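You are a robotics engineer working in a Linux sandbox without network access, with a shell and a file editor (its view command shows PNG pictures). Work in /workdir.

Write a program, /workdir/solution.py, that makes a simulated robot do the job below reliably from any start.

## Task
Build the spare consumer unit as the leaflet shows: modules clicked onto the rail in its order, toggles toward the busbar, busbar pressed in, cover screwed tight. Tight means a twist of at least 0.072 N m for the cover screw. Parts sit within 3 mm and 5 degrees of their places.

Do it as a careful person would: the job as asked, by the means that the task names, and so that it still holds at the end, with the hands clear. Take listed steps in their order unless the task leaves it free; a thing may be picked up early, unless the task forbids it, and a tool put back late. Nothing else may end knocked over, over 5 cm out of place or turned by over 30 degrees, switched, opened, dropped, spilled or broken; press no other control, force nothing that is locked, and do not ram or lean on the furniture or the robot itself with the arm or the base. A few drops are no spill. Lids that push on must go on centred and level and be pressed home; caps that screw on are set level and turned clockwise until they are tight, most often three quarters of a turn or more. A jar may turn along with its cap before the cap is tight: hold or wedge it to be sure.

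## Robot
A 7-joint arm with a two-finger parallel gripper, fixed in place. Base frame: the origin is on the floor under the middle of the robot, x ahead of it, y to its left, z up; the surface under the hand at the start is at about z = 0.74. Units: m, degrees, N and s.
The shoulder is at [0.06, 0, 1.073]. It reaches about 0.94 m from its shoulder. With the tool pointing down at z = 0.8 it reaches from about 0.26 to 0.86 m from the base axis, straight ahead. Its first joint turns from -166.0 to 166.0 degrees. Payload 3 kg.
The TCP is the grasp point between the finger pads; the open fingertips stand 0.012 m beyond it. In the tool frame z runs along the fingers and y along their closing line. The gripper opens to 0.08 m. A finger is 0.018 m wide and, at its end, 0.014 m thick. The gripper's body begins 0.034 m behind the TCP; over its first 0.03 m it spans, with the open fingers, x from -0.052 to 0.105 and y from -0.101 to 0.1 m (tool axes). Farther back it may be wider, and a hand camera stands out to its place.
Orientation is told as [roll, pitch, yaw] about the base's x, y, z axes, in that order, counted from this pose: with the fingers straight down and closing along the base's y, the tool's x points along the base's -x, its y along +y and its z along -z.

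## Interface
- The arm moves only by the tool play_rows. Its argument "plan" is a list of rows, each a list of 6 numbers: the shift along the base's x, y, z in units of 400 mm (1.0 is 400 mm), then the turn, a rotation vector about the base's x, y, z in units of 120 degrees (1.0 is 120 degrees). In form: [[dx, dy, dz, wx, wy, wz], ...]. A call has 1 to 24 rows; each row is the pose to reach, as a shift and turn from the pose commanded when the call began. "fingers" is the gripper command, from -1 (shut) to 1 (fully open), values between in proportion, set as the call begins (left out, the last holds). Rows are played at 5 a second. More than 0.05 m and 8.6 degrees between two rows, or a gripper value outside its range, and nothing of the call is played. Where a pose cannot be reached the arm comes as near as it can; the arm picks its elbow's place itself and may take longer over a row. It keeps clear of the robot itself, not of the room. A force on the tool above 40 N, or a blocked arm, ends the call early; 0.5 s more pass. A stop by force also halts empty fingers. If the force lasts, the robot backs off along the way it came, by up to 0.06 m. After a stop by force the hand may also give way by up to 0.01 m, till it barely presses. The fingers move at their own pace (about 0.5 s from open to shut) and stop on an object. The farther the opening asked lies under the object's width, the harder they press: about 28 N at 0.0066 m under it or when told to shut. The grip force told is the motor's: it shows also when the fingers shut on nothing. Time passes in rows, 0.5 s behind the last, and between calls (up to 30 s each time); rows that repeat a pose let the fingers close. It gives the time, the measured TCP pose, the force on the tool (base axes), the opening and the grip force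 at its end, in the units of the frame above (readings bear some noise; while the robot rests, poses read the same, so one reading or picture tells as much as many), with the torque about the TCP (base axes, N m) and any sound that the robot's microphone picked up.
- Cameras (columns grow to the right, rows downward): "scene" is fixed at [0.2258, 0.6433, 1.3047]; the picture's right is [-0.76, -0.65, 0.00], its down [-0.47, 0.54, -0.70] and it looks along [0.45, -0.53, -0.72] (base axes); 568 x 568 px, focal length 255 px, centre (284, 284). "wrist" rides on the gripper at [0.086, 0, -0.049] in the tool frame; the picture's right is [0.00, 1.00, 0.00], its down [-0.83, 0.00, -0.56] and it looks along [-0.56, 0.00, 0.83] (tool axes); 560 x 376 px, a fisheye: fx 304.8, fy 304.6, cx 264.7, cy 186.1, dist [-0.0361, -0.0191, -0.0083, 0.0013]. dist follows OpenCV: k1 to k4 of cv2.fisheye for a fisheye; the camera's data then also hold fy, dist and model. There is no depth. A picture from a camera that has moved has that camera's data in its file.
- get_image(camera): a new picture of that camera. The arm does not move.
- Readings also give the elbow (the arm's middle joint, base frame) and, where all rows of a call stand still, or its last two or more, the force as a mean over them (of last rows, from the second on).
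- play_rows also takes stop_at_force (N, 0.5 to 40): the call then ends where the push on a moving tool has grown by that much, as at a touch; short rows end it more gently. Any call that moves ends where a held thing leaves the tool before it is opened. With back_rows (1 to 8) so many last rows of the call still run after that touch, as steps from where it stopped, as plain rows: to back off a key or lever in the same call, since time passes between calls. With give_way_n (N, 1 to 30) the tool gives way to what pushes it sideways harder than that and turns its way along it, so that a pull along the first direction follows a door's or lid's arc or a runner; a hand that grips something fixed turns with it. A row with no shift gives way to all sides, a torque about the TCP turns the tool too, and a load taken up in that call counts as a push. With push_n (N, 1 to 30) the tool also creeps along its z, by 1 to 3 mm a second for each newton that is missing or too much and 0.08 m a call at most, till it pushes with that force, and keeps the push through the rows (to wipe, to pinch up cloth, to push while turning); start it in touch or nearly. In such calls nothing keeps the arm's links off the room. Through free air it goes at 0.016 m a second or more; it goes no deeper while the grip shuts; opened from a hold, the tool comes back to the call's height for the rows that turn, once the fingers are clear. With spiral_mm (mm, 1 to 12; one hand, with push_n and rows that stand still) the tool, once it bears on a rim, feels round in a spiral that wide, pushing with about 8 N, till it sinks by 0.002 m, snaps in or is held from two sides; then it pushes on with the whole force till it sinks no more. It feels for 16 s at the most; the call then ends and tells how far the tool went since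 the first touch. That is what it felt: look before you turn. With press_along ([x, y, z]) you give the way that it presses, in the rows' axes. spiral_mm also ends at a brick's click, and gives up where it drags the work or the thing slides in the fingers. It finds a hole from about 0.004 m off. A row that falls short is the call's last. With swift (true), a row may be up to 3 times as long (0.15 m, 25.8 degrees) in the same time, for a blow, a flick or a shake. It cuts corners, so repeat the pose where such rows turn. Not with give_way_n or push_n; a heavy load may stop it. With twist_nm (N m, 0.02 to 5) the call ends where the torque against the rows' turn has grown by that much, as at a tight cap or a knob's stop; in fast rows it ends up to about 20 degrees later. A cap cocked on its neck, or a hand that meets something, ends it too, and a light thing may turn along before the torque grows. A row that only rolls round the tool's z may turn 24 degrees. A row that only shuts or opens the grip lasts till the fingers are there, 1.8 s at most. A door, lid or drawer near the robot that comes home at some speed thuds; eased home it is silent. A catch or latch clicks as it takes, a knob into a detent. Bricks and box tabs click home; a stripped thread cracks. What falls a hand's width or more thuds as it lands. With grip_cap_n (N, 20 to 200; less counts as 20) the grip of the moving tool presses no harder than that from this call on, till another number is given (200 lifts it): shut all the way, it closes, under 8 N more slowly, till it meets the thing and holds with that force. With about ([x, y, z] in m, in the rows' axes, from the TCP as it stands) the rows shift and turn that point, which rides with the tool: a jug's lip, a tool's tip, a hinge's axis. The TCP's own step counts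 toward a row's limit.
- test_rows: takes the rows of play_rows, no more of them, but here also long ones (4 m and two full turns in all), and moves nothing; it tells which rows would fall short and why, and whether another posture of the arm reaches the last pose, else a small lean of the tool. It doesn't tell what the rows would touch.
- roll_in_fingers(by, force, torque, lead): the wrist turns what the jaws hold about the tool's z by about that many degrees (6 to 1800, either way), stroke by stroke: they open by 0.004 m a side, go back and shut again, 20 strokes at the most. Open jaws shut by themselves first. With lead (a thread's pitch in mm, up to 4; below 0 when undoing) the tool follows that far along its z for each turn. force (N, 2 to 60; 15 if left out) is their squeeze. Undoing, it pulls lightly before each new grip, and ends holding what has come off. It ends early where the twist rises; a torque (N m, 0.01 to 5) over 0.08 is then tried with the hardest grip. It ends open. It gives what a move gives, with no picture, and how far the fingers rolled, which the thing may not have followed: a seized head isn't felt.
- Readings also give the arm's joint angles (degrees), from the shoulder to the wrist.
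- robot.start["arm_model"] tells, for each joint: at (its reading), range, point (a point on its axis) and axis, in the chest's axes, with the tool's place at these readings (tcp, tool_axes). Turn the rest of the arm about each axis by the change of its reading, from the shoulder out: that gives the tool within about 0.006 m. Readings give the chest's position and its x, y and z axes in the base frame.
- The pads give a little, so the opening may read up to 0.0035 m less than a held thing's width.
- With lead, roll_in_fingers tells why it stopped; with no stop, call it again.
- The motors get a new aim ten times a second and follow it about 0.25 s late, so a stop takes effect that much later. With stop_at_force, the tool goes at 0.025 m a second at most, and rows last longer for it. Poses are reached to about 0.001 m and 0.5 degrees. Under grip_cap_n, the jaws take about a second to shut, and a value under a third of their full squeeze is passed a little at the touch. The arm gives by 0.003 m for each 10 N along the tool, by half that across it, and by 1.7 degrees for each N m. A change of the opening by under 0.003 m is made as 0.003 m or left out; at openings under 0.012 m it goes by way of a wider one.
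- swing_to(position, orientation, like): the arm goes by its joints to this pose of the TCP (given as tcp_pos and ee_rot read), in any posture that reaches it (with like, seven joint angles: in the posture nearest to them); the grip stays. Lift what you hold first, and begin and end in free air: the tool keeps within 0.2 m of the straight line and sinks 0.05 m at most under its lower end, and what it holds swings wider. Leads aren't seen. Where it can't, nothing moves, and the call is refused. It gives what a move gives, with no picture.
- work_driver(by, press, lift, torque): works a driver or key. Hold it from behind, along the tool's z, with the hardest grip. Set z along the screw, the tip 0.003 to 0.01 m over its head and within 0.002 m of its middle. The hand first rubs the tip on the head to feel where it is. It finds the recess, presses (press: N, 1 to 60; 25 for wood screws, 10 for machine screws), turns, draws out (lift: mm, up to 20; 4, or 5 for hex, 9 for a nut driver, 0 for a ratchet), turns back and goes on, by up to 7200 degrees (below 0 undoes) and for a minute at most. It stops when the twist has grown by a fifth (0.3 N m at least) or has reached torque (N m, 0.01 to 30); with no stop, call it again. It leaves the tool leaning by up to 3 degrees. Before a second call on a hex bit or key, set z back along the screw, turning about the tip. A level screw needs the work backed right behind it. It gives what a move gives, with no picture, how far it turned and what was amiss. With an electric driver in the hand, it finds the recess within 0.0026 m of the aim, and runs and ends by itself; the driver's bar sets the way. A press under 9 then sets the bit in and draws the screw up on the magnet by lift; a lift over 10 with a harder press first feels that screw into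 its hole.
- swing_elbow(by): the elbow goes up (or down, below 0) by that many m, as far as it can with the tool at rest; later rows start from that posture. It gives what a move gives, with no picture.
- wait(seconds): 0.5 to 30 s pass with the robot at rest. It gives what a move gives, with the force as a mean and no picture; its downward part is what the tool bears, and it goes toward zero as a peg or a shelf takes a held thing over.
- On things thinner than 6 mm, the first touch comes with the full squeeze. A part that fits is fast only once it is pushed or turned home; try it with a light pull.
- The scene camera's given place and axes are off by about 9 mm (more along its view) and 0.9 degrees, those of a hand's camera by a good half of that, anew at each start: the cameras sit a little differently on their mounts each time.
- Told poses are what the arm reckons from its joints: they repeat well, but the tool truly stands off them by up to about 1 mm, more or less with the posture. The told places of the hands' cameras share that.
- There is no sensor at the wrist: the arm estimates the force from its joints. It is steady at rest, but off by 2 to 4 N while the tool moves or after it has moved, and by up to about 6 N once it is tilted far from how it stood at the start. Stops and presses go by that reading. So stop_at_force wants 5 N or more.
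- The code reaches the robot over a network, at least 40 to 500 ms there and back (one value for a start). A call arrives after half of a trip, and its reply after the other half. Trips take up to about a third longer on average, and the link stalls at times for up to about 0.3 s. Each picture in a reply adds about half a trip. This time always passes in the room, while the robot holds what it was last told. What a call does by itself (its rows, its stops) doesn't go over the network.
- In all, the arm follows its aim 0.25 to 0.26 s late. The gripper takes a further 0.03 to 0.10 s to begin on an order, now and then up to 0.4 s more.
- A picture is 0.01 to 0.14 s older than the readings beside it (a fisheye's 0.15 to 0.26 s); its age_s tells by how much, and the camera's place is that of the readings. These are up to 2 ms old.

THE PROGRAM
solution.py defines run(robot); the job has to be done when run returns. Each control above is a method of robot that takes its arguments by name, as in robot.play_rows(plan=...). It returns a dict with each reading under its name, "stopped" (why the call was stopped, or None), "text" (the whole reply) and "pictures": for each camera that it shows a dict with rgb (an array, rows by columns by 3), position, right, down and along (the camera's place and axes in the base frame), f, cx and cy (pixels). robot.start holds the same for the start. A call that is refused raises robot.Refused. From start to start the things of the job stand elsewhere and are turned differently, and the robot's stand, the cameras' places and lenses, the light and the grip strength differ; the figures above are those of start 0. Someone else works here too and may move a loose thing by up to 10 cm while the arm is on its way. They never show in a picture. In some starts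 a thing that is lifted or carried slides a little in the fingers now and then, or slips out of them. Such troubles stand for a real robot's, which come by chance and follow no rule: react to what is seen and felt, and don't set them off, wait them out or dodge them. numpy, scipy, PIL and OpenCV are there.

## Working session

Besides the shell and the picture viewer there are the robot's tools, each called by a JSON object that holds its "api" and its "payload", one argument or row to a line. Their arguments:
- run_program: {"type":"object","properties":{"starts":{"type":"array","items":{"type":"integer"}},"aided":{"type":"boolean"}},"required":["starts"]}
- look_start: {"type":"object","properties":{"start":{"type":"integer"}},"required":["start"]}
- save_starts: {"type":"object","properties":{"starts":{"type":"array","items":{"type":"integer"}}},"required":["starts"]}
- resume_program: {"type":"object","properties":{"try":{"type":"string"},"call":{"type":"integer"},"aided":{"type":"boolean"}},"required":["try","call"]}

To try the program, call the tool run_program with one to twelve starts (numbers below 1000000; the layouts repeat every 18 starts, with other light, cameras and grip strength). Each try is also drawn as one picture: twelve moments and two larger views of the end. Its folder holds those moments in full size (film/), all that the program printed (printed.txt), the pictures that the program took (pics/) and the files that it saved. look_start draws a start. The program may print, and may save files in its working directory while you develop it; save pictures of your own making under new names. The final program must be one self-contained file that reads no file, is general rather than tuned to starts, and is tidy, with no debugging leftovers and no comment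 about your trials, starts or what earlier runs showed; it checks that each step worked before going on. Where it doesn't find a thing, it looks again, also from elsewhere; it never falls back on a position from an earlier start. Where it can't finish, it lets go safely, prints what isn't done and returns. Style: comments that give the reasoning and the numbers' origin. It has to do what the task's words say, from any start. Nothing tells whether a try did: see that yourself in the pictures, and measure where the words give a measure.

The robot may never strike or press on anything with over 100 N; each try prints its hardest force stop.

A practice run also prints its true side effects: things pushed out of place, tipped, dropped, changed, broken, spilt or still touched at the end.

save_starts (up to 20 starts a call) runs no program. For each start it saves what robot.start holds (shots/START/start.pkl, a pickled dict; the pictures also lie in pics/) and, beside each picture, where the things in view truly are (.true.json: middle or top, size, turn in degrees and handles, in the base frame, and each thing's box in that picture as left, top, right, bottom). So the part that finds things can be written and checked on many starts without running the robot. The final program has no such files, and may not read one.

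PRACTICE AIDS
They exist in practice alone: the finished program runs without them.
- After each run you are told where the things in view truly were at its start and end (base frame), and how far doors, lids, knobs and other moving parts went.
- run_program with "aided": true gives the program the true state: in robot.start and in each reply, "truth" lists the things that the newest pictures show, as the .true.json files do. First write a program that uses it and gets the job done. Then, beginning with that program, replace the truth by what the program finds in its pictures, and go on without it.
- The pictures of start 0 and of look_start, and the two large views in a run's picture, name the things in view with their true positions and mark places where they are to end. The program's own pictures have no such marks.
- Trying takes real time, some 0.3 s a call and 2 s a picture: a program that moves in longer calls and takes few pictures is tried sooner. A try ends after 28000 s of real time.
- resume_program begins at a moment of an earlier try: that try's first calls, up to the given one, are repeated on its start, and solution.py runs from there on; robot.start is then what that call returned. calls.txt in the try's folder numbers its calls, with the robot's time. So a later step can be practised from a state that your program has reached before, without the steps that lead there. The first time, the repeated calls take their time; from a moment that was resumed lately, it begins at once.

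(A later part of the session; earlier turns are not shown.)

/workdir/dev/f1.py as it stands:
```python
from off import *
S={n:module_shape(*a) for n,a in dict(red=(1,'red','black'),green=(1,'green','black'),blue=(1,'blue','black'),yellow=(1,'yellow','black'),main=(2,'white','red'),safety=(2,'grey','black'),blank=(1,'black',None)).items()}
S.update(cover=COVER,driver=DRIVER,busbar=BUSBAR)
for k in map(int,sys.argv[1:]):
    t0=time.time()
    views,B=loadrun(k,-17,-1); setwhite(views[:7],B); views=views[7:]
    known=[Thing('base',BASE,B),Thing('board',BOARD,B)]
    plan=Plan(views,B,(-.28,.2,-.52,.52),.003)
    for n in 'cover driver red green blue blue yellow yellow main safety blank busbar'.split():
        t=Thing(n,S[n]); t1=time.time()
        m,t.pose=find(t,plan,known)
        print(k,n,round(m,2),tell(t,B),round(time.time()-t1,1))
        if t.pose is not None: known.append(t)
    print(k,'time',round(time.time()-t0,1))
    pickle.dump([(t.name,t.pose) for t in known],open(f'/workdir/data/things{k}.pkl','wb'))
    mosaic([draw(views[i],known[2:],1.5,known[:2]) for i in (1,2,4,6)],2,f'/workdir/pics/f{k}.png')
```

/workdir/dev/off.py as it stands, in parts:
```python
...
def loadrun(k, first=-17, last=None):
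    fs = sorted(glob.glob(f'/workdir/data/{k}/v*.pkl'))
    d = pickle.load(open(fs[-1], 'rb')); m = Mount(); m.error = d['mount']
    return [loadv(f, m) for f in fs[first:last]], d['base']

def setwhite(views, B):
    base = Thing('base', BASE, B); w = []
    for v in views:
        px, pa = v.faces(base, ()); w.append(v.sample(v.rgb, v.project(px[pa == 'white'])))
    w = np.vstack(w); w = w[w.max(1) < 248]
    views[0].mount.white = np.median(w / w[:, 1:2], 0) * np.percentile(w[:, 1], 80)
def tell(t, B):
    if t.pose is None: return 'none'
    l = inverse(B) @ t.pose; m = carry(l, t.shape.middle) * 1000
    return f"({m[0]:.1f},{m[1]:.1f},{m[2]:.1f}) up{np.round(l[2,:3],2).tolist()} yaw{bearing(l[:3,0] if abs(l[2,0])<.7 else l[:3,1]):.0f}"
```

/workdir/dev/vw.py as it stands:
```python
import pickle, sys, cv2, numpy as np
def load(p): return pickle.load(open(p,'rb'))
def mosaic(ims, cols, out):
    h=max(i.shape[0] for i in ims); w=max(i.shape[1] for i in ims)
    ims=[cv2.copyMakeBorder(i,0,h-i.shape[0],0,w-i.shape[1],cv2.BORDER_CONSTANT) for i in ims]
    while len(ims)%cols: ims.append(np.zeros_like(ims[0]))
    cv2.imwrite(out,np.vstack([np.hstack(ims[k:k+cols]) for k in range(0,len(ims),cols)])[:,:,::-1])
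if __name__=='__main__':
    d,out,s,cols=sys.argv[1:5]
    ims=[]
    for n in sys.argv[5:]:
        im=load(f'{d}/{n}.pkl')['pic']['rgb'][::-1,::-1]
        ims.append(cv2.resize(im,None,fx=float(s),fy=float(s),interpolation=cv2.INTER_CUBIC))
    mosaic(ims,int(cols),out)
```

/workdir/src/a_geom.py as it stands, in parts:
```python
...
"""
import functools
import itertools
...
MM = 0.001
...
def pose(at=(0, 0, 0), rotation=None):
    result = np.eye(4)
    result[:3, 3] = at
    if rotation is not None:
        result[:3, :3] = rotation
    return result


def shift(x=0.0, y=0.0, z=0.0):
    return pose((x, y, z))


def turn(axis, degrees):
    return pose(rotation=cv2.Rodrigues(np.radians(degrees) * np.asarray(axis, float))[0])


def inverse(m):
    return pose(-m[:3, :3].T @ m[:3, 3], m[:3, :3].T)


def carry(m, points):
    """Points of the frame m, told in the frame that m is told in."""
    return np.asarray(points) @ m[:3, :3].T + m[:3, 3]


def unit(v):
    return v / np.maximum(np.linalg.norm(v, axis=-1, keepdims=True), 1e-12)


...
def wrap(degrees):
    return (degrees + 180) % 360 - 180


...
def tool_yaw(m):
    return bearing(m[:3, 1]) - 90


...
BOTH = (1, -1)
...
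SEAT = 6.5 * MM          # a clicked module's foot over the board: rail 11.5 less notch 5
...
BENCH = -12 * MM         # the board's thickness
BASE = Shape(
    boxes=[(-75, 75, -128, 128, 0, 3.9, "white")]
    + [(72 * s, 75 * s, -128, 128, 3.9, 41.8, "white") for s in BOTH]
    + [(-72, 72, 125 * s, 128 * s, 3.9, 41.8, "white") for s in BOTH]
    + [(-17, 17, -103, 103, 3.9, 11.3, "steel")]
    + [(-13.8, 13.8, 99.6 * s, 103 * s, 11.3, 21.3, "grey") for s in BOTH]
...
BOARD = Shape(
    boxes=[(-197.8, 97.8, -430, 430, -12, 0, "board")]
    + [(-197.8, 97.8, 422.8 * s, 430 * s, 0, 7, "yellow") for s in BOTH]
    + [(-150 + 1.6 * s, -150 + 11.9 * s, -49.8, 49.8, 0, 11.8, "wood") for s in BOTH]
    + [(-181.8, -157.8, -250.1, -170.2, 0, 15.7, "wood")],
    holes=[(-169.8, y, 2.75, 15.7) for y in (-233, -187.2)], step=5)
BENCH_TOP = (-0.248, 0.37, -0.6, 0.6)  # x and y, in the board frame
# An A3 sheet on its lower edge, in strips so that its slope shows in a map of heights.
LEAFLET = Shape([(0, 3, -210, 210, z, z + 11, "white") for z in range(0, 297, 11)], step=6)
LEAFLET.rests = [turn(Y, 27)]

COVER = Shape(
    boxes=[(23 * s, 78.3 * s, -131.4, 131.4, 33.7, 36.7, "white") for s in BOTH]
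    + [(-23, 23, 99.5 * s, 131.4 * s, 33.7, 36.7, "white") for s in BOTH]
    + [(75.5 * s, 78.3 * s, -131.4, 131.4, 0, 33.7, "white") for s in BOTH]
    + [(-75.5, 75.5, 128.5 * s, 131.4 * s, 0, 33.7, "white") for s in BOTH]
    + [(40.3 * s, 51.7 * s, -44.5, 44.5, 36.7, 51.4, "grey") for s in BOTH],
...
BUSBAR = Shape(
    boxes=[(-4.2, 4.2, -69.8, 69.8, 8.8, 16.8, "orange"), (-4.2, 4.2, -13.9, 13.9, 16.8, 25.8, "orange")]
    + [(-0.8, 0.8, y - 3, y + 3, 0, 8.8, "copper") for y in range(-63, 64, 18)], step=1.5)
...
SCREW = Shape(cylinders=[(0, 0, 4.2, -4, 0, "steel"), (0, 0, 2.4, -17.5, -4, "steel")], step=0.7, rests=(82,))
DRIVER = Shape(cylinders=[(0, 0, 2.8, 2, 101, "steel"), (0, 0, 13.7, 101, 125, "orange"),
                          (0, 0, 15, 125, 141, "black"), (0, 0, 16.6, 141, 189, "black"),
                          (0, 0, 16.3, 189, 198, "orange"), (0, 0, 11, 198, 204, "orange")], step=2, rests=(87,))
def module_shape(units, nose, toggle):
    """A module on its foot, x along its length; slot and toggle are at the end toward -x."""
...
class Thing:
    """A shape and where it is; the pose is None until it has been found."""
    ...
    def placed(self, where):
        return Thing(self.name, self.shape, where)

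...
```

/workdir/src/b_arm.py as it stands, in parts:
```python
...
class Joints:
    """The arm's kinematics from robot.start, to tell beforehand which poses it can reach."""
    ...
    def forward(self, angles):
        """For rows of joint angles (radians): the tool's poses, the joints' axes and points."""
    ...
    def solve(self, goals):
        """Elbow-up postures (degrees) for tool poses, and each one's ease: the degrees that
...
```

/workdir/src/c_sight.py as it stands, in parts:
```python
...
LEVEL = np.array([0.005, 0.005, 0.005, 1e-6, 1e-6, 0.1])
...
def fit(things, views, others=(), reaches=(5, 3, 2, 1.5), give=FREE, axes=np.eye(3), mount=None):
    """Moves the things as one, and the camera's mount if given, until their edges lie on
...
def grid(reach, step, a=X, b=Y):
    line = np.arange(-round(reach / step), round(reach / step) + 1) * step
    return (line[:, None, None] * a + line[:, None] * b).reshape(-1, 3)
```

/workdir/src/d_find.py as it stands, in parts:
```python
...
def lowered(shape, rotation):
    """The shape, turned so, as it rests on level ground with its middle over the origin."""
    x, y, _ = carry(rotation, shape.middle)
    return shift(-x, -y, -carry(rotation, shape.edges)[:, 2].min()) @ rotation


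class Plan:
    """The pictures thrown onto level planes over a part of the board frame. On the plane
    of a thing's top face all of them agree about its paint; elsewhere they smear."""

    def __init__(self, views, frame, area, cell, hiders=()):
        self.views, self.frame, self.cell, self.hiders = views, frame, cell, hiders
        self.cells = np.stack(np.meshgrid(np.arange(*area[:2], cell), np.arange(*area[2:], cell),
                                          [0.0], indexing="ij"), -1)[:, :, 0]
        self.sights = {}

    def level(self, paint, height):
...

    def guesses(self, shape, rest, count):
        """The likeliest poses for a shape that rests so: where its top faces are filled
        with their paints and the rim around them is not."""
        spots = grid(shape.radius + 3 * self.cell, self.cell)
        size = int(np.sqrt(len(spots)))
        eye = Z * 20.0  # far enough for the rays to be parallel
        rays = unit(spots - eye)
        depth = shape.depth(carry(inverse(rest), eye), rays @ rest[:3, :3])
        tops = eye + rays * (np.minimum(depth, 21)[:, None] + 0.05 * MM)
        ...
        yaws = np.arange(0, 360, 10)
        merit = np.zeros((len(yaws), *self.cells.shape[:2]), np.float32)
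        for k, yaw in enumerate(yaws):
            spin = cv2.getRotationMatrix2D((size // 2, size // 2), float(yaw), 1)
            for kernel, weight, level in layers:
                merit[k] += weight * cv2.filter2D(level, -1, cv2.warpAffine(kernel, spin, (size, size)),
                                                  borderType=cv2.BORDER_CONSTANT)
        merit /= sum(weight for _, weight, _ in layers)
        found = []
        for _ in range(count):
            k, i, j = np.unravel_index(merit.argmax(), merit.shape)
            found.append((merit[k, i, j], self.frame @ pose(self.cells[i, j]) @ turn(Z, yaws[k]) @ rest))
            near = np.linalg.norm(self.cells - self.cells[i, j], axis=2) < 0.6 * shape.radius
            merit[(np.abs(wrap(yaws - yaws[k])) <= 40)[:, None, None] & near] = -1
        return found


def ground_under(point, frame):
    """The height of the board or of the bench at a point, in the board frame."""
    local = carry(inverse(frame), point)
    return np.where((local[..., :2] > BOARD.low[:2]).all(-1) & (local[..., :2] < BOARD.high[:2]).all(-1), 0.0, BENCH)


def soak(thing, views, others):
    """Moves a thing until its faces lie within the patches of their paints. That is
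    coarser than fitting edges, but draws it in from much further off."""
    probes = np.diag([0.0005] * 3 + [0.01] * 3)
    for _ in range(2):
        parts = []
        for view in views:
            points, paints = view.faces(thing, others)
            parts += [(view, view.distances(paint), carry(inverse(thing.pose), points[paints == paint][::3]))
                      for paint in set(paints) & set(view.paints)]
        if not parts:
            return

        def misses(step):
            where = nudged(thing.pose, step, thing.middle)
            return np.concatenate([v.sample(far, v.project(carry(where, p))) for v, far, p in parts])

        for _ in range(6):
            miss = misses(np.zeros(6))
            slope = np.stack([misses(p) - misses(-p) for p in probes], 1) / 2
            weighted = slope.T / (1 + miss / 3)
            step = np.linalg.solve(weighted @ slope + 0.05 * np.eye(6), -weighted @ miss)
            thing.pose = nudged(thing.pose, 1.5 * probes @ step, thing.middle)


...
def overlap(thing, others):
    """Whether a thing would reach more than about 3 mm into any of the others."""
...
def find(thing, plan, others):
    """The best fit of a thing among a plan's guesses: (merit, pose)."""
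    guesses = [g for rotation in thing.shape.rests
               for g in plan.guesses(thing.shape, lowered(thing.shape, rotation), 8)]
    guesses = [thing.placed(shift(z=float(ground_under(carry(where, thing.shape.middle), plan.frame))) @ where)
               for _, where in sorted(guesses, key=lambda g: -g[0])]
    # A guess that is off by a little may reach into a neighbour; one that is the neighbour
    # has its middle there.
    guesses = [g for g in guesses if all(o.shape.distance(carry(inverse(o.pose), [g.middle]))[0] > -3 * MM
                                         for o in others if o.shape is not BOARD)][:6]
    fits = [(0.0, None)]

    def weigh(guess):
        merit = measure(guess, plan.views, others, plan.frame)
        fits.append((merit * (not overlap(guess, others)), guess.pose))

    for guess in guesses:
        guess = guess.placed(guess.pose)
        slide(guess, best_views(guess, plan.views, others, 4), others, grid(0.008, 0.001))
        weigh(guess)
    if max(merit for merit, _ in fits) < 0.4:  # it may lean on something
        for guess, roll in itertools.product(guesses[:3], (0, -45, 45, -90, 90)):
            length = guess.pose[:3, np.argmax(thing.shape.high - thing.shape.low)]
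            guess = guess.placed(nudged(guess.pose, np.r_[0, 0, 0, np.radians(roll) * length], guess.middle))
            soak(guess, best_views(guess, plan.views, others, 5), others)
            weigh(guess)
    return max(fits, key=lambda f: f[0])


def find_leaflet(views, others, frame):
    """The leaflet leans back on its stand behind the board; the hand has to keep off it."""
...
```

View /workdir/pics/a.png

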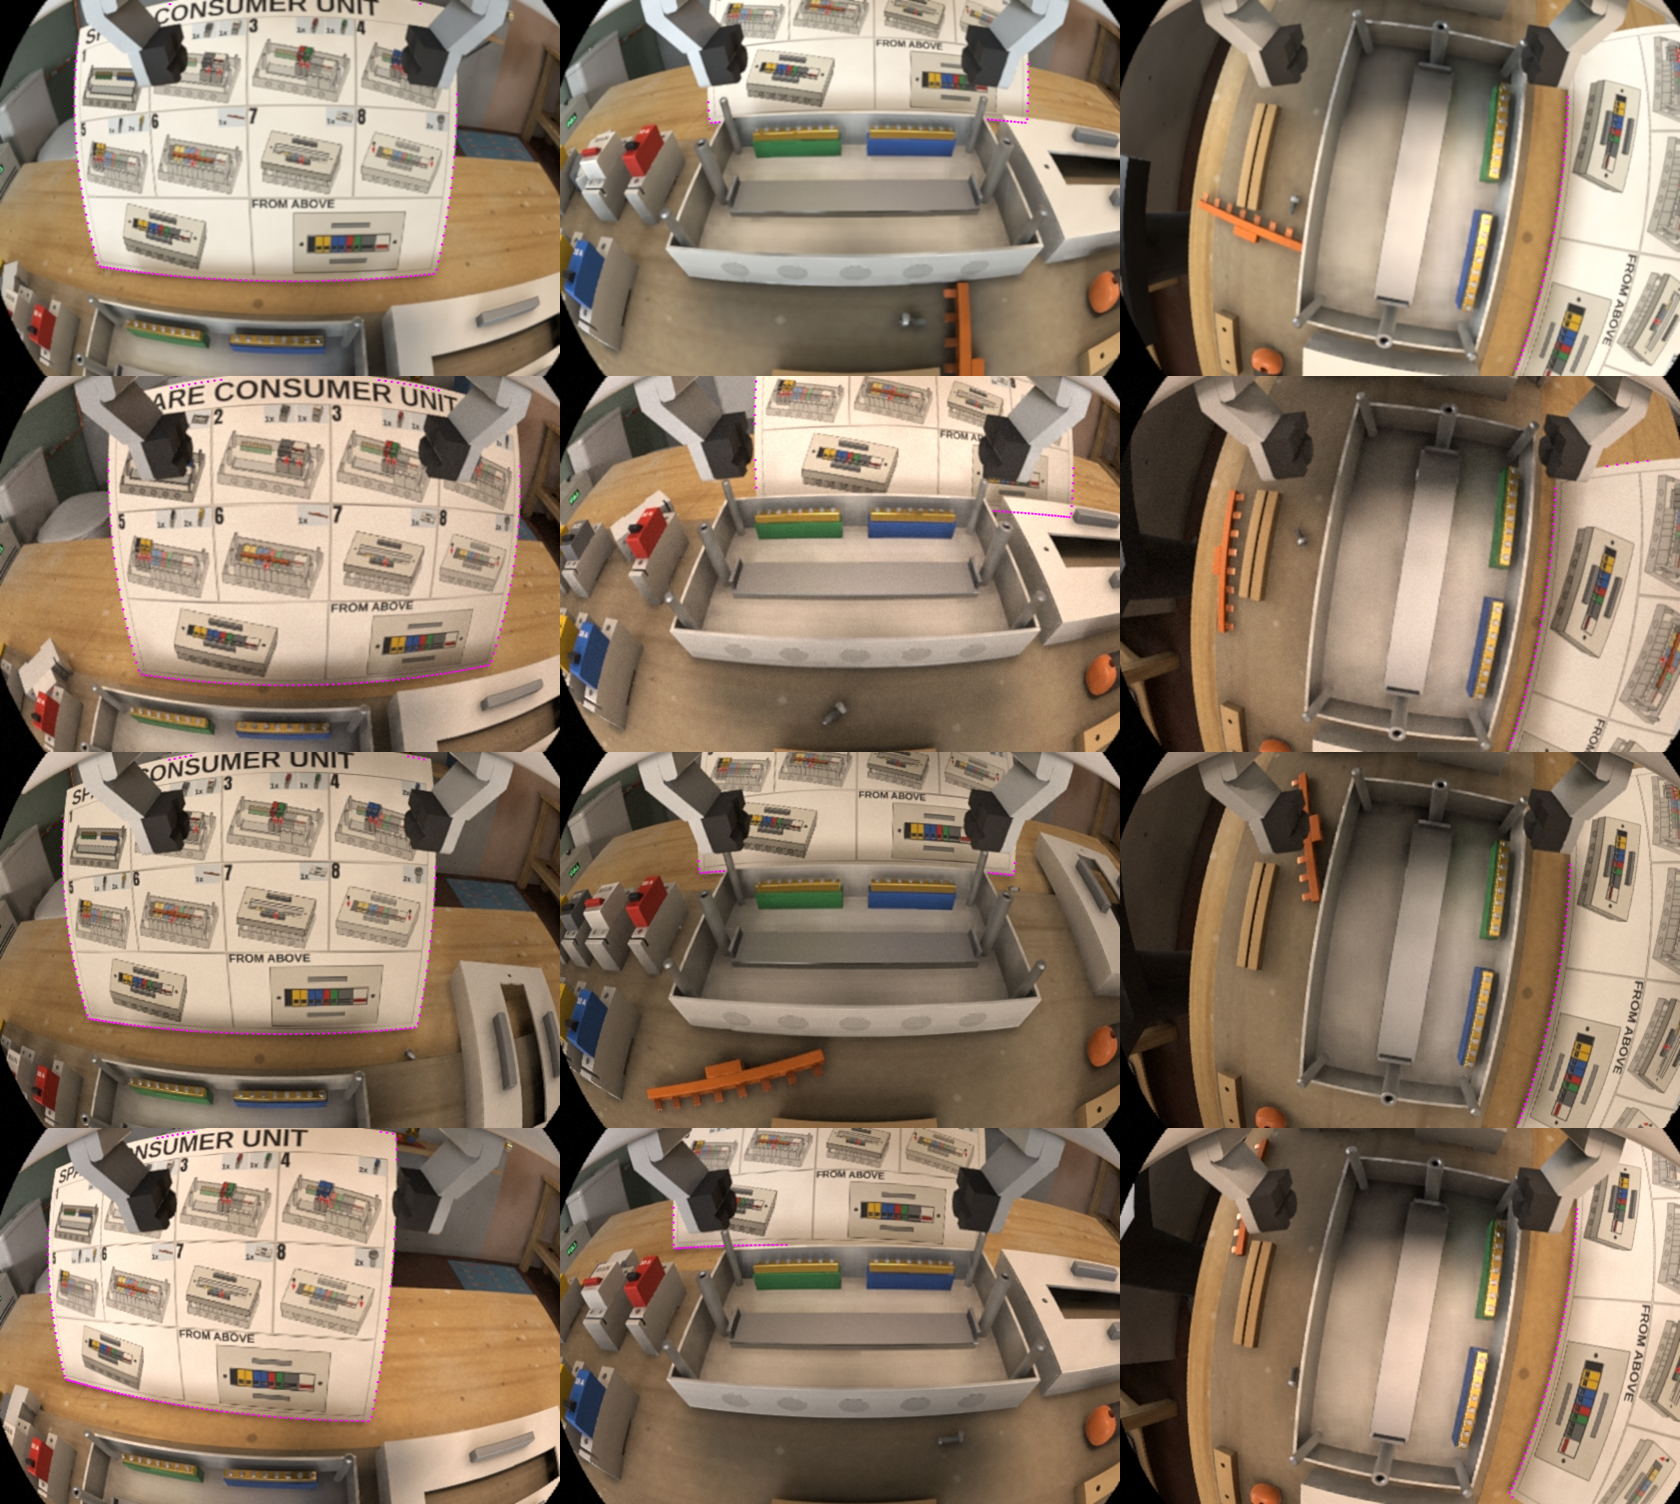

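```bash
cd /workdir && python3 - <<'E'
s=open('src/a_geom.py').read()
s=s.replace('''for z in range(0, 297, 11)], step=6)
LEAFLET.rests = [turn(Y, 27)]''','''for z in range(0, 297, 11)], step=6)
LEAFLET.rests = [shift(z=5 * MM) @ turn(Y, 30)]''')
open('src/a_geom.py','w').write(s)
s=open('src/d_find.py').read()
gu=s[s.index('def ground_under('):s.index('def soak(')]
s=s.replace(gu,'')
s=s.replace('class Plan:',gu+'class Plan:')
s=s.replace('''        self.sights = {}
''','''        self.cells[..., 2] = ground_under(carry(frame, self.cells), frame)
        self.sights = {}
''')
s=s.replace('''    guesses = [thing.placed(shift(z=float(ground_under(carry(where, thing.shape.middle), plan.frame))) @ where)
               for _, where in sorted(guesses, key=lambda g: -g[0])]''','''    guesses = [thing.placed(where) for _, where in sorted(guesses, key=lambda g: -g[0])]''')
open('src/d_find.py','w').write(s)
s=open('dev/f1.py').read()
s=s.replace("views,B=loadrun(k,-17,-1); setwhite(views[:7],B); views=views[7:]\n    known=[Thing('base',BASE,B),Thing('board',BOARD,B)]","""views,B=loadrun(k,-17,None); setwhite(views[:7],B)
    known=[Thing('base',BASE,B),Thing('board',BOARD,B)]
    fit(known,views,reaches=(5,4,3,2,1.5,1.5),give=LEVEL,mount=views[0].mount); B=known[0].pose
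    known.append(Thing('leaflet',LEAFLET,find_leaflet(views,known,B)[1])); views=views[7:]""")
s=s.replace("pickle.dump([(t.name,t.pose) for t in known]","pickle.dump(([(t.name,t.pose) for t in known],views[0].mount.error,views[0].mount.white)")
s=s.replace("S={n:","#S={n:").replace("S.update","#S.update")
open('dev/f1.py','w').write(s)
open('dev/off.py','a').write('''
S={n:module_shape(*a) for n,a in dict(red=(1,'red','black'),green=(1,'green','black'),blue=(1,'blue','black'),yellow=(1,'yellow','black'),main=(2,'white','red'),safety=(2,'grey','black'),blank=(1,'black',None)).items()}
S.update(cover=COVER,driver=DRIVER,busbar=BUSBAR,base=BASE,board=BOARD,leaflet=LEAFLET,screw=SCREW)
def loadworld(k):
    views,B=loadrun(k,-17,None); th,e,w=pickle.load(open(f'/workdir/data/things{k}.pkl','rb'))
    views[0].mount.error=e; views[0].mount.white=w
    return views,[Thing(n,S[n],p) for n,p in th],th[0][1]
''')
E
export OMP_NUM_THREADS=1; (./o f1.py 0 1 2 3 4 5 6 7 8 > /tmp/o1 &  ./o f1.py 9 10 11 12 13 15 16 17 > /tmp/o2; wait); cat /tmp/o1 /tmp/o2 | awk '$2!="time"&&($2=="busbar"||$3<0.42&&$2!="driver"||$3<0.22)||$2=="cover"&&$1~/^(3|6|16)$/'
cat > dev/f2.py <<'E'
from off import *
ims=[]
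for k in map(int,sys.argv[1:]):
    views,known,B=loadworld(k); t0=time.time()
    plan=Plan(views,B,(-.25,.16,-.52,.52),.0015,known)
    im=plan.level('steel',0.006); t1=time.time()
    g=plan.guesses(SCREW,lowered(SCREW,SCREW.rests[0]),12)
    print(k,round(t1-t0,1),round(time.time()-t1,1),[(round(float(m),2),*(carry(inverse(B)@p,SCREW.middle)[:2]*1000).round().astype(int).tolist()) for m,p in g][:9])
    ims.append(cv2.cvtColor(np.uint8(im[::-1,::-1]*255),cv2.COLOR_GRAY2RGB))
mosaic(ims,2,'/workdir/pics/a.png')
E
./o f2.py 0 2 5 6 8 9
```

```text
0 main 0.07 (41.0,338.3,17.7) up[0.0, -1.0, 0.0] yaw23 4.4
0 safety 0.02 (-37.2,-371.1,17.7) up[0.0, -1.0, 0.0] yaw91 5.2
0 busbar 0.64 (-148.9,-67.0,4.2) up[-1.0, -0.0, -0.0] yaw-6 1.8
1 main 0.02 (17.0,-400.3,110.4) up[-0.53, -0.07, 0.84] yaw32 4.1
1 blank 0.39 (91.8,251.9,8.7) up[0.0, -1.0, 0.0] yaw91 4.7
1 busbar 0.62 (-147.5,-94.4,4.2) up[-1.0, 0.0, -0.0] yaw-28 1.7
2 busbar 0.38 (-200.3,275.6,1.9) up[-0.2, 0.01, 0.98] yaw-0 4.1
3 cover 0.8 (76.2,-336.7,25.7) up[0.0, 0.0, 1.0] yaw-103 2.8
3 busbar 0.64 (-162.8,90.0,4.2) up[-1.0, -0.0, 0.0] yaw66 1.7
4 busbar 0.63 (-171.1,84.7,4.2) up[-1.0, 0.0, 0.0] yaw-24 1.7
5 busbar 0.65 (-174.1,-70.4,4.2) up[-1.0, 0.0, -0.0] yaw121 1.5
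6 cover 0.87 (63.4,-332.1,25.7) up[-0.0, 0.0, 1.0] yaw81 2.7
6 busbar 0.63 (-116.4,86.0,4.2) up[-1.0, 0.0, 0.0] yaw111 1.9
7 busbar 0.55 (-170.0,-126.7,4.2) up[-1.0, 0.0, -0.0] yaw-20 1.6
8 busbar 0.6 (-207.9,47.4,1.5) up[-0.94, 0.1, 0.34] yaw73 3.8
9 yellow 0.41 (14.9,390.1,37.6) up[0.0, 0.0, 1.0] yaw0 1.9
9 busbar 0.73 (-189.6,-21.1,5.5) up[-0.99, -0.0, 0.13] yaw-85 3.9
10 main 0.02 (-63.3,-311.0,88.6) up[0.54, 0.1, 0.84] yaw-99 4.1
10 busbar 0.63 (-159.3,106.5,4.2) up[-1.0, 0.0, -0.0] yaw-62 2.0
11 busbar 0.53 (-207.8,-103.6,2.1) up[-0.97, 0.13, -0.2] yaw-59 1.5
12 main 0.09 (-43.6,-290.1,138.6) up[0.12, 0.55, 0.83] yaw142 3.8
12 busbar 0.69 (-187.7,39.1,4.2) up[-1.0, -0.0, 0.0] yaw-111 1.5
13 busbar 0.78 (-150.2,0.1,15.9) up[0.01, 0.0, 1.0] yaw-180 4.3
15 busbar 0.69 (-198.7,153.1,3.8) up[-1.0, 0.0, 0.03] yaw113 4.1
16 cover 0.83 (27.0,-283.8,25.7) up[-0.0, 0.0, 1.0] yaw-2 2.8
16 busbar 0.68 (-186.1,37.4,4.2) up[-1.0, 0.0, -0.0] yaw61 1.5
17 busbar 0.67 (-187.4,104.0,4.2) up[-1.0, -0.0, -0.0] yaw99 1.6
0 6.7 6.5 [(0.63, 11, 344), (0.61, 8, 335), (0.59, -88, 206), (0.58, -128, 207), (0.58, -106, 206), (0.58, -95, 206), (0.57, -152, -324), (0.57, -115, 206), (0.57, -70, -205)]
2 6.2 6.3 [(0.59, -166, -300), (0.51, -164, -304), (0.5, 64, -123), (0.49, -1, 105), (0.48, 70, -117), (0.48, -64, -123), (0.47, 70, 14), (0.46, -70, -117), (0.46, 64, -123)]
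5 6.4 6.9 [(0.68, 151, 239), (0.62, -46, 257), (0.6, -140, 144), (0.57, -38, 249), (0.57, 152, 239), (0.54, -1, 357), (0.54, -142, 144), (0.53, -89, 375), (0.52, -85, 375)]
6 6.1 6.3 [(0.58, -181, -285), (0.53, -181, -283), (0.53, 64, -123), (0.51, -64, -123), (0.51, 1, 105), (0.49, 64, -123), (0.48, 70, -117), (0.48, 106, -196), (0.47, 70, 14)]
8 6.2 6.3 [(0.62, -137, -126), (0.6, -136, -123), (0.59, 158, 165), (0.52, 40, 323), (0.52, 46, 314), (0.51, 28, 351), (0.5, -160, 348), (0.5, -43, 249), (0.5, 29, 359)]
9 6.2 6.4 [(0.65, 151, 111), (0.61, 35, 246), (0.61, -110, 14), (0.58, -94, 206), (0.58, 152, 111), (0.57, 35, 257), (0.57, -110, 12), (0.55, -149, 206), (0.54, -136, 206)]
```

View /workdir/pics/a.png

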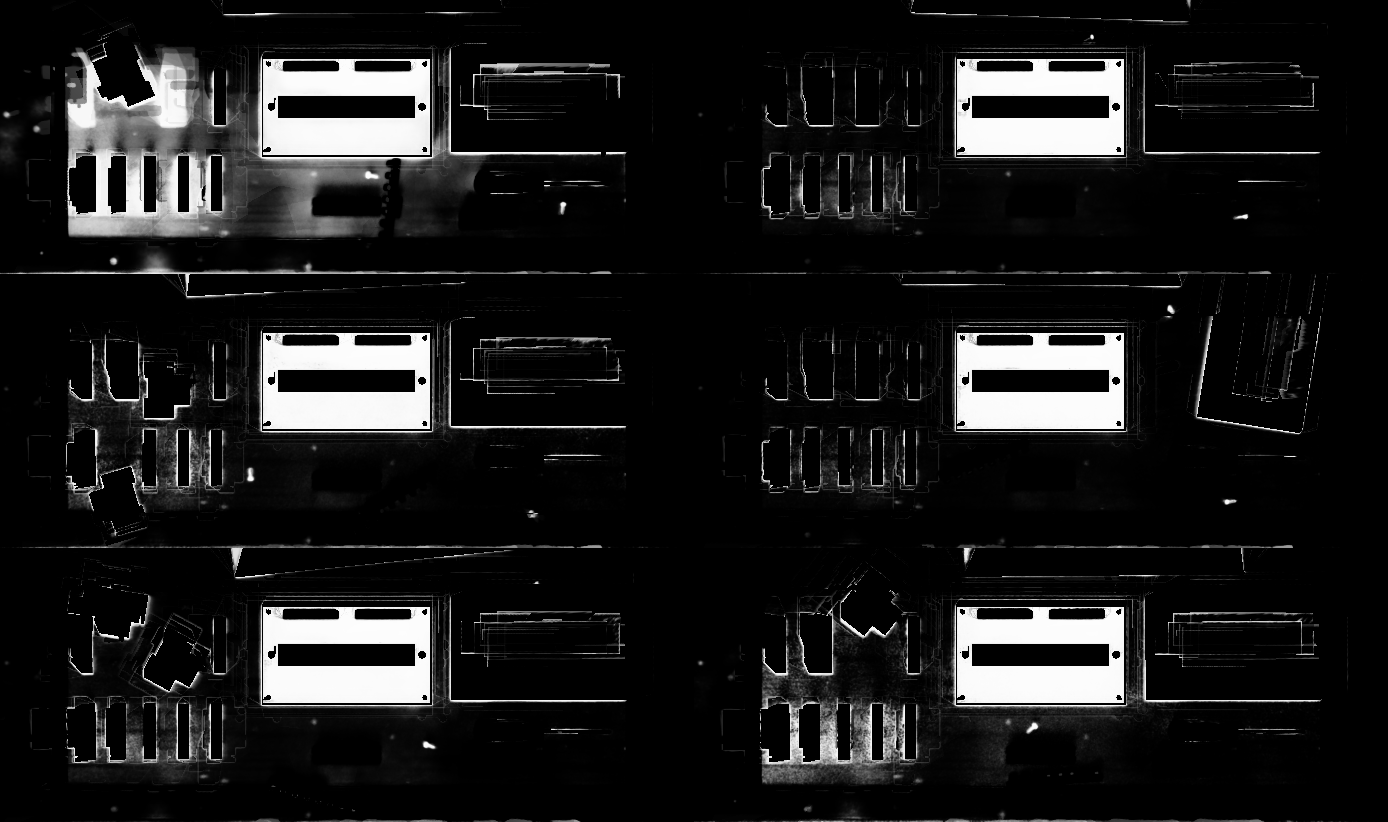

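```bash
cd /workdir && python3 - <<'E'
s=open('src/d_find.py').read()
i=s.index('    # A guess that is off by a little may reach'); j=s.index('    fits = [(0.0, None)]')
s=s[:i]+'''    raised = [o for o in others if o.shape is not BOARD]
    guesses = list(itertools.islice((g for g in guesses if not overlap(g, raised)), 6))
'''+s[j:]
s=s.replace('''    guesses = [g for rotation in thing.shape.rests
               for g in plan.guesses(thing.shape, lowered(thing.shape, rotation), 8)]''','''    taken = Relief(others, plan.frame).under(plan.cells) > 20 * MM
    guesses = [g for rotation in thing.shape.rests
               for g in plan.guesses(thing.shape, lowered(thing.shape, rotation), taken, 8)]''')
s=s.replace("def guesses(self, shape, rest, count):","def guesses(self, shape, rest, taken, count):")
s=s.replace('''        found = []
        for _ in range(count):''','''        merit[:, taken] = -1
        found = []
        for _ in range(count):''')
open('src/d_find.py','w').write(s)
E
git init -q . 2>/dev/null; mv src/e_bench.py src/f_bench.py
cat > src/e_plan.py <<'E'
# ---------------------------------------------------------------------------- room for the hand

class Relief:
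    """The height of the highest thing over each square mm of the board frame. What is
    clear of it can also come straight down to there and leave straight up."""

    CORNER, SIZE = np.array([-0.4, -0.75]), np.array([900, 1500])

    def __init__(self, things, frame):
        self.frame = frame
        heights = np.full(self.SIZE, BENCH, np.float32)
        boxes = [carry(inverse(frame) @ thing.pose, list(itertools.product(*hull)))
                 for thing in things for hull in thing.shape.hulls]
        for corners in sorted(boxes, key=lambda c: c[:, 2].max()):
            footprint = cv2.convexHull(np.int32((corners[:, :2] - self.CORNER)[:, ::-1] / MM * 16))
            cv2.fillConvexPoly(heights, footprint, float(corners[:, 2].max()), shift=4)
        self.widened = {0: heights}

    def widen(self, margin):
        if margin not in self.widened:
            disc = cv2.getStructuringElement(cv2.MORPH_ELLIPSE, (2 * margin + 1,) * 2)
            self.widened[margin] = cv2.dilate(self.widened[0], disc)
        return self.widened[margin]

    def under(self, points, margin=0):
        """The greatest height within a margin (mm) of each point of the board frame."""
        cells = np.clip((points[..., :2] - self.CORNER) / MM + 0.5, 0, self.SIZE - 1).astype(np.int32)
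        return self.widen(margin)[cells[..., 0], cells[..., 1]]

    def clearance(self, poses, points, margin):
        """For each pose: how high over all things a cloud of points stays that rides on it."""
        local = np.float32(inverse(self.frame) @ np.reshape(poses, (-1, 4, 4)))
        spots = np.float32(points) @ local[:, :3, :3].transpose(0, 2, 1) + local[:, None, :3, 3]
        return (spots[..., 2] - self.under(spots, margin)).min(1)


def swept(profile, ys, step):
    """Points round a profile in the tool's x and z, at each of the ys (mm)."""
    profile = np.array(profile, float)
    ring = np.vstack([np.linspace(a, b, int(np.ceil(np.linalg.norm(b - a) / step)), endpoint=False)
                      for a, b in zip(profile, np.roll(profile, -1, 0))])
    return np.array([(x, y, z) for x, z in ring for y in ys]) * MM


# The hand, from the task's figures: its tapered body, the camera's cube on its stalk, the
# box on the other side, and the wrist.
FINGERTIP = 12.3 * MM
HAND = np.vstack([
    swept([(-24, -34), (24, -34), (32, -70), (32, -104), (-32, -104), (-32, -70)], np.linspace(-101, 101, 27), 9),
    swept([(70, -52), (84, -43), (100, -52), (107, -64), (100, -85), (30, -105), (30, -85)], np.linspace(-21, 21, 6), 9),
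    swept([(-53, -45), (-28, -45), (-28, -104), (-53, -104)], np.linspace(-21, 21, 6), 9),
    swept([(-48, -104), (48, -104), (55, -260), (-55, -260)], np.linspace(-45, 45, 7), 16)])
FINGER = np.vstack([swept([(-9, 12.3), (9, 12.3), (9, -6), (-9, -6)], np.linspace(0, 14, 6), 3),
                    swept([(-10.5, -6), (10.5, -6), (10.5, -20), (-10.5, -20)], (0, 7, 14, 17, 20), 4),
                    swept([(-10.5, -20), (10.5, -20), (10.5, -36), (-10.5, -36)], (5, 12, 19, 23, 27), 4)])
# The forearm and the joints behind the wrist are taken as a row of balls.
BALL = 0.075 * unit(np.array(list(itertools.product((-1, -0.5, 0, 0.5, 1), (-1, -0.5, 0, 0.5, 1), (-1, -0.2)))))


def fingers(opening):
    one = FINGER + opening / 2 * Y
    return np.vstack([one, one * (1, -1, 1)])


def arm_ease(joints, relief, tools):
    """Joints.solve's ease, but -1 also where the forearm would meet something."""
    angles, ease = joints.solve(tools)
    points = carry(inverse(relief.frame), joints.forward(np.radians(angles))[2])
    elbow, wrist = points[:, 3], points[:, 5]
    balls = np.stack([wrist + (elbow - wrist) * part for part in (0, 0.2, 0.4)], 1)[:, :, None] + BALL
    return np.where((balls[..., 2] > relief.under(balls, 15)).all((1, 2)), ease, -1.0)


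# ---------------------------------------------------------------------------- grips

# tool: the tool's pose in the part's frame; room: how far each finger stands off before it
# shuts; cost: how much less sure the grip is than the part's best one.
Grip = collections.namedtuple("Grip", "tool width room cost")


def both_ways(at, down, closing, width, room, cost):
    """The two grips with the TCP at a point and the fingers along down (mm)."""
    return [Grip(pose(np.array(at) * MM, np.column_stack([np.cross(y, down), y, down])), width * MM, room * MM, cost)
            for y in (closing, -closing)]


def sin_cos(degrees):
    return np.sin(np.radians(degrees)), np.cos(np.radians(degrees))


def module_grips(shape):
    """A module is longer than the jaws open, so it is mostly taken by the ends of its nose.
    Leaning fingers turn a lying module upright, or reach a far one."""
    half = shape.high[1] / MM
    grips = []
    for lean in (0, 12, 24, 35, 45, 55, 65, 75, 90):
        s, c = sin_cos(lean)
        height = 44.1 + 2 + 12.3 * c + 9 * s  # the finger's lowest corner clears the shoulder
        insets = [0] * (lean < 50) + [half] * (lean > 20) + [half - 8] * (lean > 20 and half > 12)
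        for side, inset in itertools.product(BOTH if lean else (1,), insets):
            grips += both_ways((0, -side * inset, height), (0, side * s, -c), X, 44.8, 6, 0.3 * (inset == half))
    for lean in (0, -20, 20, -35, 35, -50, 50):  # by the nose's sides, to move it only
        s, c = sin_cos(lean)
        grips += both_ways((0, 0, 56), (s, 0, -c), Y, 2 * half, 5, 0.3)
    for side, lean in itertools.product(BOTH, (0, -20, 20)):  # lying, from notch to nose
        s, c = sin_cos(lean)
        grips += both_ways((4, -side * (half - 1), 36.6), (s, side * c, 0), Z, 62.8, 5, 0.5)
    return grips


def cover_grips():
    return [grip for side, lean in itertools.product(BOTH, (0, -15, 15)) for s, c in [sin_cos(lean)]
            for grip in both_ways((46 * side, 0, 38.5 + 12.3 * c + 9 * abs(s)), (0, s, -c), X, 11.4, 8, abs(lean) / 10)]


class Part(Thing):
    """A loose thing with its grips. It is the same again when turned about its z by any of spins."""

    def __init__(self, name, shape, grips=(), spins=(0,)):
        super().__init__(name, shape)
        self.grips, self.spins = list(grips), spins


Move = collections.namedtuple("Move", "start grip goal final")


class Planner:
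    """Finds the cheapest way to bring a part to one of its goals, by one grip or by way of
    free places on the bench where it is put down and taken anew."""

    def __init__(self, joints, part, others, frame):
        self.joints, self.part, self.frame = joints, part, frame
        self.relief = Relief(others, frame)

    def costs(self, poses):
        """For each of the part's poses and each grip: its cost, or infinity."""
        relief, grips = self.relief, self.part.grips
        tools = np.reshape(poses, (-1, 1, 4, 4)) @ np.array([grip.tool for grip in grips])
        tilt = np.degrees(np.arccos(np.clip(-tools[..., 2, 2], -1, 1)))
        costs = np.where((tilt < 76) & (np.abs(tools[..., 2, 1]) < 0.4), (tilt / 50) ** 2, np.inf)
        for k, grip in enumerate(grips):
            tips = fingers(grip.width + 2 * grip.room)
            # Cloud, margin beside it (mm) and under it, and the cost of having less.
            for cloud, beside, below, cost in ((tips, 1, 0.2 * MM, np.inf), (HAND, 5, 1.5 * MM, np.inf),
                                               (tips, 5, 0, 1), (HAND, 15, 6 * MM, 1)):
                live = np.flatnonzero(np.isfinite(costs[:, k]))
                costs[live, k] += np.where(relief.clearance(tools[live, k], cloud, beside) > below, 0, cost)
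            costs[:, k] += grip.cost
        live = np.isfinite(costs)
        if live.any():
            ease = arm_ease(self.joints, relief, tools[live])
            costs[live] += np.where(ease > 4, np.maximum(0, 20 - ease) / 8, np.inf)
        return costs

    def free_places(self, keep_off=None):
        """Resting poses on the roomiest flat spots of board and bench that the arm reaches well."""
        relief, shape = self.relief, self.part.shape
        spots = grid(0.6, 0.01)
        x0, x1, y0, y1 = BENCH_TOP
        inside = np.minimum.reduce([spots[:, 0] - x0, x1 - spots[:, 0], spots[:, 1] - y0, y1 - spots[:, 1]])
        reach = np.linalg.norm((carry(self.frame, spots) - self.joints.points[0])[:, :2], axis=1)
        spots = spots[(inside > 0.025) & (reach > 0.33) & (reach < 0.74)]
        if keep_off is not None:
            spots = spots[np.linalg.norm((carry(self.frame, spots) - keep_off)[:, :2], axis=1) > 0.17]
        spots[:, 2] = ground_under(carry(self.frame, spots), self.frame)
        # Roomy is far from the things that stand high, and from any step.
        cells = np.int32((spots[:, :2] - relief.CORNER) / MM).T
        heights = relief.widen(0)
        to_high, to_step = (cv2.distanceTransform(np.uint8(free), cv2.DIST_L2, 3)[cells[0], cells[1]] for free in
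                            (heights < 25 * MM, relief.widen(1) == heights))
        roominess = np.where(to_step > 14, np.minimum(to_high, 130) + 2 * np.minimum(to_step, 50), -1)
        places = []
        for _ in range(16):
            best = roominess.argmax()
            if roominess[best] < 0:
                break
            roominess[np.linalg.norm(spots - spots[best], axis=1) < 0.06] = -1
            for rotation, yaw in itertools.product(shape.rests, range(0, 360, 30)):
                place = pose(spots[best]) @ turn(Z, yaw) @ lowered(shape, rotation)
                points = carry(place, shape.skin[::2])
                level = spots[best, 2]
                if relief.under(points, 5).max() < level + MM and relief.under(points).min() > level - MM \
                        and points[:, 0].min() > x0 + 0.01 and np.abs(points[:, 1]).max() < y1 - 0.01:
                    places.append(self.frame @ place)
        return places

    def first_move(self, goals, stops=(), goal_costs=None):
        """The first move of the cheapest way, or None. Each putting down costs 3, and each
        metre carried to it 2. The goals' own costs for each grip may be given."""
        starts = [self.part.pose @ turn(Z, spin) for spin in self.part.spins]
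        taking = self.costs(starts)
        if not np.isfinite(taking).any():
            return None
        places = [*goals, *stops]
        costs = self.costs(places)
        if goal_costs is not None:
            costs[:len(goals)] += goal_costs
        away = np.array([np.linalg.norm(place[:3, 3] - starts[0][:3, 3]) for place in places])
        left = np.r_[np.zeros(len(goals)), np.full(len(stops), np.inf)]
        for _ in range(3):
            by_grip = (costs + left[:, None]).min(0)
            left = np.minimum(left, (costs + by_grip).min(1) + 3 + 2 * away)
        total = taking[:, None] + (costs + left[:, None])
        start, place, grip = np.unravel_index(total.argmin(), total.shape)
        if np.isfinite(total.min()):
            return Move(starts[start], self.part.grips[grip], places[place], place < len(goals))
        return None
E
sed -i 's/^import functools/import collections\nimport functools/' src/a_geom.py
cat >> dev/off.py <<'E'
def joints(k): return Joints(pickle.load(open(f'/workdir/shots/{k}/start.pkl','rb')))
def tellmove(m,B,shape):
    if m is None: return None
    def one(p):
        t=inverse(B)@p@m.grip.tool
        return f"{tell(Thing('',shape,p),B)} tool yaw {wrap(tool_yaw(t)):.0f} pitch {np.degrees(np.arcsin(t[2,0])):.0f}"
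    return f"{one(m.start)} -> {one(m.goal)} w{m.grip.width*1000:.0f} {'FINAL' if m.final else ''}"
E
cat > dev/p1.py <<'E'
from off import *
order='main safety green red blue blue yellow yellow blank'.split(); ys=[-81,-45,-18,0,18,36,54,72,90]
for k in map(int,sys.argv[1:]):
    views,known,B=loadworld(k); J=joints(k); done=[]
    for n,y in zip(order,ys):
        t=[t for t in known if t.name==n and t not in done][0]; done.append(t)
        p=Part(n,t.shape,module_grips(t.shape)); p.pose=t.pose
        goal=B@shift(0,y*MM,SEAT)
        gc=np.array([0 if g.width==44.8*MM and g.tool[2,2]<-.95 else np.inf for g in p.grips])
        for it in range(4):
            t0=time.time()
            pl=Planner(J,p,[o for o in known if o is not t],B)
            m=pl.first_move([goal],(),gc)
            if m is None: m=pl.first_move([goal],pl.free_places(),gc)
            if m is None or not m.final or it: print(k,n,tellmove(m,B,p.shape),round(time.time()-t0,1))
            if m is None or m.final: break
            p.pose=m.goal
        t.pose=goal
E
export OMP_NUM_THREADS=1; (./o f1.py 0 1 2 3 4 5 6 7 8 > /tmp/o1 &  ./o f1.py 9 10 11 12 13 15 16 17 > /tmp/o2; wait); cat /tmp/o1 /tmp/o2 | awk '$2!="time"&&($3<0.42&&$2!="driver"||$3<0.22)';  (./o p1.py 0 1 2 3 4 5 6 7 8 > /tmp/o1 &  ./o p1.py 9 10 11 12 13 15 16 17 > /tmp/o2; wait); cat /tmp/o1 /tmp/o2 | grep -v FINAL | sed 's/-0\.0/0/g; s/0\.0/0/g' | cut -c1-200
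```

```text
2 busbar 0.38 (-200.3,275.6,1.9) up[-0.2, 0.01, 0.98] yaw-0 3.6
9 yellow 0.41 (14.9,390.1,37.6) up[0.0, 0.0, 1.0] yaw0 1.7Traceback (most recent call last):
  File "/workdir/dev/p1.py", line 7, in <module>
    p=Part(n,t.shape,module_grips(t.shape)); p.pose=t.pose
                     ~~~~~~~~~~~~^^^^^^^^^
  File "<string>", line 989, in module_grips
TypeError: can't multiply sequence by non-int of type 'numpy.bool'
Traceback (most recent call last):
  File "/workdir/dev/p1.py", line 7, in <module>
    p=Part(n,t.shape,module_grips(t.shape)); p.pose=t.pose
                     ~~~~~~~~~~~~^^^^^^^^^
  File "<string>", line 989, in module_grips
TypeError: can't multiply sequence by non-int of type 'numpy.bool'
```

```bash
cd /workdir && sed -i 's|half = shape.high\[1\] / MM|half = float(shape.high[1] / MM)|' src/e_plan.py; export OMP_NUM_THREADS=1; (./o p1.py 0 1 2 3 4 5 6 7 8 > /tmp/o1 &  ./o p1.py 9 10 11 12 13 15 16 17 > /tmp/o2; wait); cat /tmp/o1 /tmp/o2 | grep -v FINAL | sed 's/-0\.0/0/g; s/0\.0/0/g; s/\.[0-9],/,/g; s/\.[0-9])/)/g' | cut -c1-200
```

```text
0 safety None 0.1
0 yellow (15,389,37) up[0, 0, 1.0] yaw0 tool yaw 90 pitch -35 -> (0,250,37) up[0, 0, 1.0] yaw60 tool yaw 150 pitch -35 w45  2.1
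1 yellow (15,390,37) up[0, 0, 1.0] yaw0 tool yaw 90 pitch -35 -> (-20,260,37) up[0, 0, 1.0] yaw30 tool yaw 120 pitch -35 w45  2.3
1 blank (91,251,8) up[0, -1, 0] yaw91 tool yaw -179 pitch 45 -> (-80,270,34) up[0, 0, 1.0] yaw60 tool yaw 150 pitch -45 w45  2.1
3 main (89,258,17) up[0, -1, 0] yaw7 tool yaw 97 pitch 0 -> (20,-510,5) up[0, -1, 0] yaw180 tool yaw -90 pitch -0 w45  1.9
3 main (20,-510,5) up[0, -1, 0] yaw180 tool yaw -90 pitch 45 -> (20,-510,25) up[0, 0, 1.0] yaw-0 tool yaw 90 pitch -45 w45  1.9
3 blank (-190,316,8) up[0, -1, 0] yaw57 tool yaw 147 pitch 45 -> (-140,300,34) up[0, 0, 1.0] yaw90 tool yaw -180 pitch -45 w45  2.3
4 main (18,246,17) up[0, -1, 0] yaw9 tool yaw 99 pitch 0 -> (-40,-510,5) up[0, -1, 0] yaw-180 tool yaw -90 pitch 0 w45  2.2
4 main (-40,-510,5) up[0, -1, 0] yaw-180 tool yaw -90 pitch 45 -> (-40,-510,25) up[0, 0, 1.0] yaw0 tool yaw 90 pitch -45 w45  2.2
4 safety (22,323,17) up[0, -1, 0] yaw-6 tool yaw 84 pitch -0 -> (-40,-510,5) up[0, -1, 0] yaw-180 tool yaw -90 pitch 0 w45  2.5
4 safety (-40,-510,5) up[0, -1, 0] yaw-180 tool yaw -90 pitch 45 -> (-40,-510,25) up[0, 0, 1.0] yaw0 tool yaw 90 pitch -45 w45  2.5
5 main None 0.1
5 blank (-178,344,8) up[0, -1, 0] yaw17 tool yaw 107 pitch 35 -> (-140,300,34) up[0, 0, 1.0] yaw60 tool yaw 150 pitch -55 w45  2.4
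7 yellow (14,390,37) up[0, 0, 1.0] yaw0 tool yaw 90 pitch -35 -> (-20,240,37) up[0, 0, 1.0] yaw-60 tool yaw 30 pitch -35 w45  1.9
8 main (-14,251,17) up[0, -1, 0] yaw151 tool yaw 151 pitch 0 -> (-150,-120,17) up[0, -1, 0] yaw120 tool yaw 120 pitch -0 w63  2.1
8 main (-150,-120,17) up[0, -1, 0] yaw120 tool yaw 30 pitch -35 -> (-150,-120,37) up[0, 0, 1.0] yaw0 tool yaw -90 pitch 55 w45  2.1
8 safety None 0.1
8 yellow (15,390,37) up[0, 0, 1.0] yaw0 tool yaw 90 pitch -35 -> (-20,240,37) up[0, 0, 1.0] yaw-60 tool yaw 30 pitch -35 w45  1.9
9 main None 0.1
9 yellow (14,390,37) up[0, 0, 1.0] yaw0 tool yaw -180 pitch 35 -> (-30,240,37) up[0, 0, 1.0] yaw120 tool yaw -60 pitch 35 w17  1.6
10 main None 0.1
11 main (76,254,17) up[0, -1, 0] yaw172 tool yaw 82 pitch -0 -> (-150,100,17) up[0, -1, 0] yaw150 tool yaw 60 pitch 0 w45  1.8
11 main (-150,100,17) up[0, -1, 0] yaw150 tool yaw 60 pitch -25 -> (-150,100,37) up[0, 0, 1.0] yaw0 tool yaw -90 pitch 65 w45  1.7
11 safety None 0.1
12 safety (15,329,37) up[0, 0, 1.0] yaw0 tool yaw -90 pitch 35 -> (20,-510,25) up[0, 0, 1.0] yaw30 tool yaw -60 pitch 35 w45  1.8
12 yellow (15,389,37) up[0, 0, 1.0] yaw0 tool yaw 90 pitch -45 -> (-140,220,37) up[0, 0, 1.0] yaw-0 tool yaw 90 pitch -45 w45  1.9
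13 yellow (14,390,37) up[0, 0, 1.0] yaw0 tool yaw -180 pitch 35 -> (-30,240,37) up[0, 0, 1.0] yaw120 tool yaw -60 pitch 35 w17  1.8
15 main (60,271,17) up[0, -1, 0] yaw9 tool yaw -171 pitch 0 -> (-150,-120,17) up[0, -1, 0] yaw120 tool yaw -60 pitch 0 w63  1.9
15 main (-150,-120,17) up[0, -1, 0] yaw120 tool yaw 30 pitch -35 -> (-150,-120,37) up[0, 0, 1.0] yaw180 tool yaw 90 pitch 55 w45  2.0
15 safety None 0.1
16 blank (80,378,34) up[0, 0, 1.0] yaw93 tool yaw -177 pitch 35 -> (40,240,34) up[0, 0, 1.0] yaw-150 tool yaw -60 pitch 35 w45  2.5
17 safety None 0.1
```

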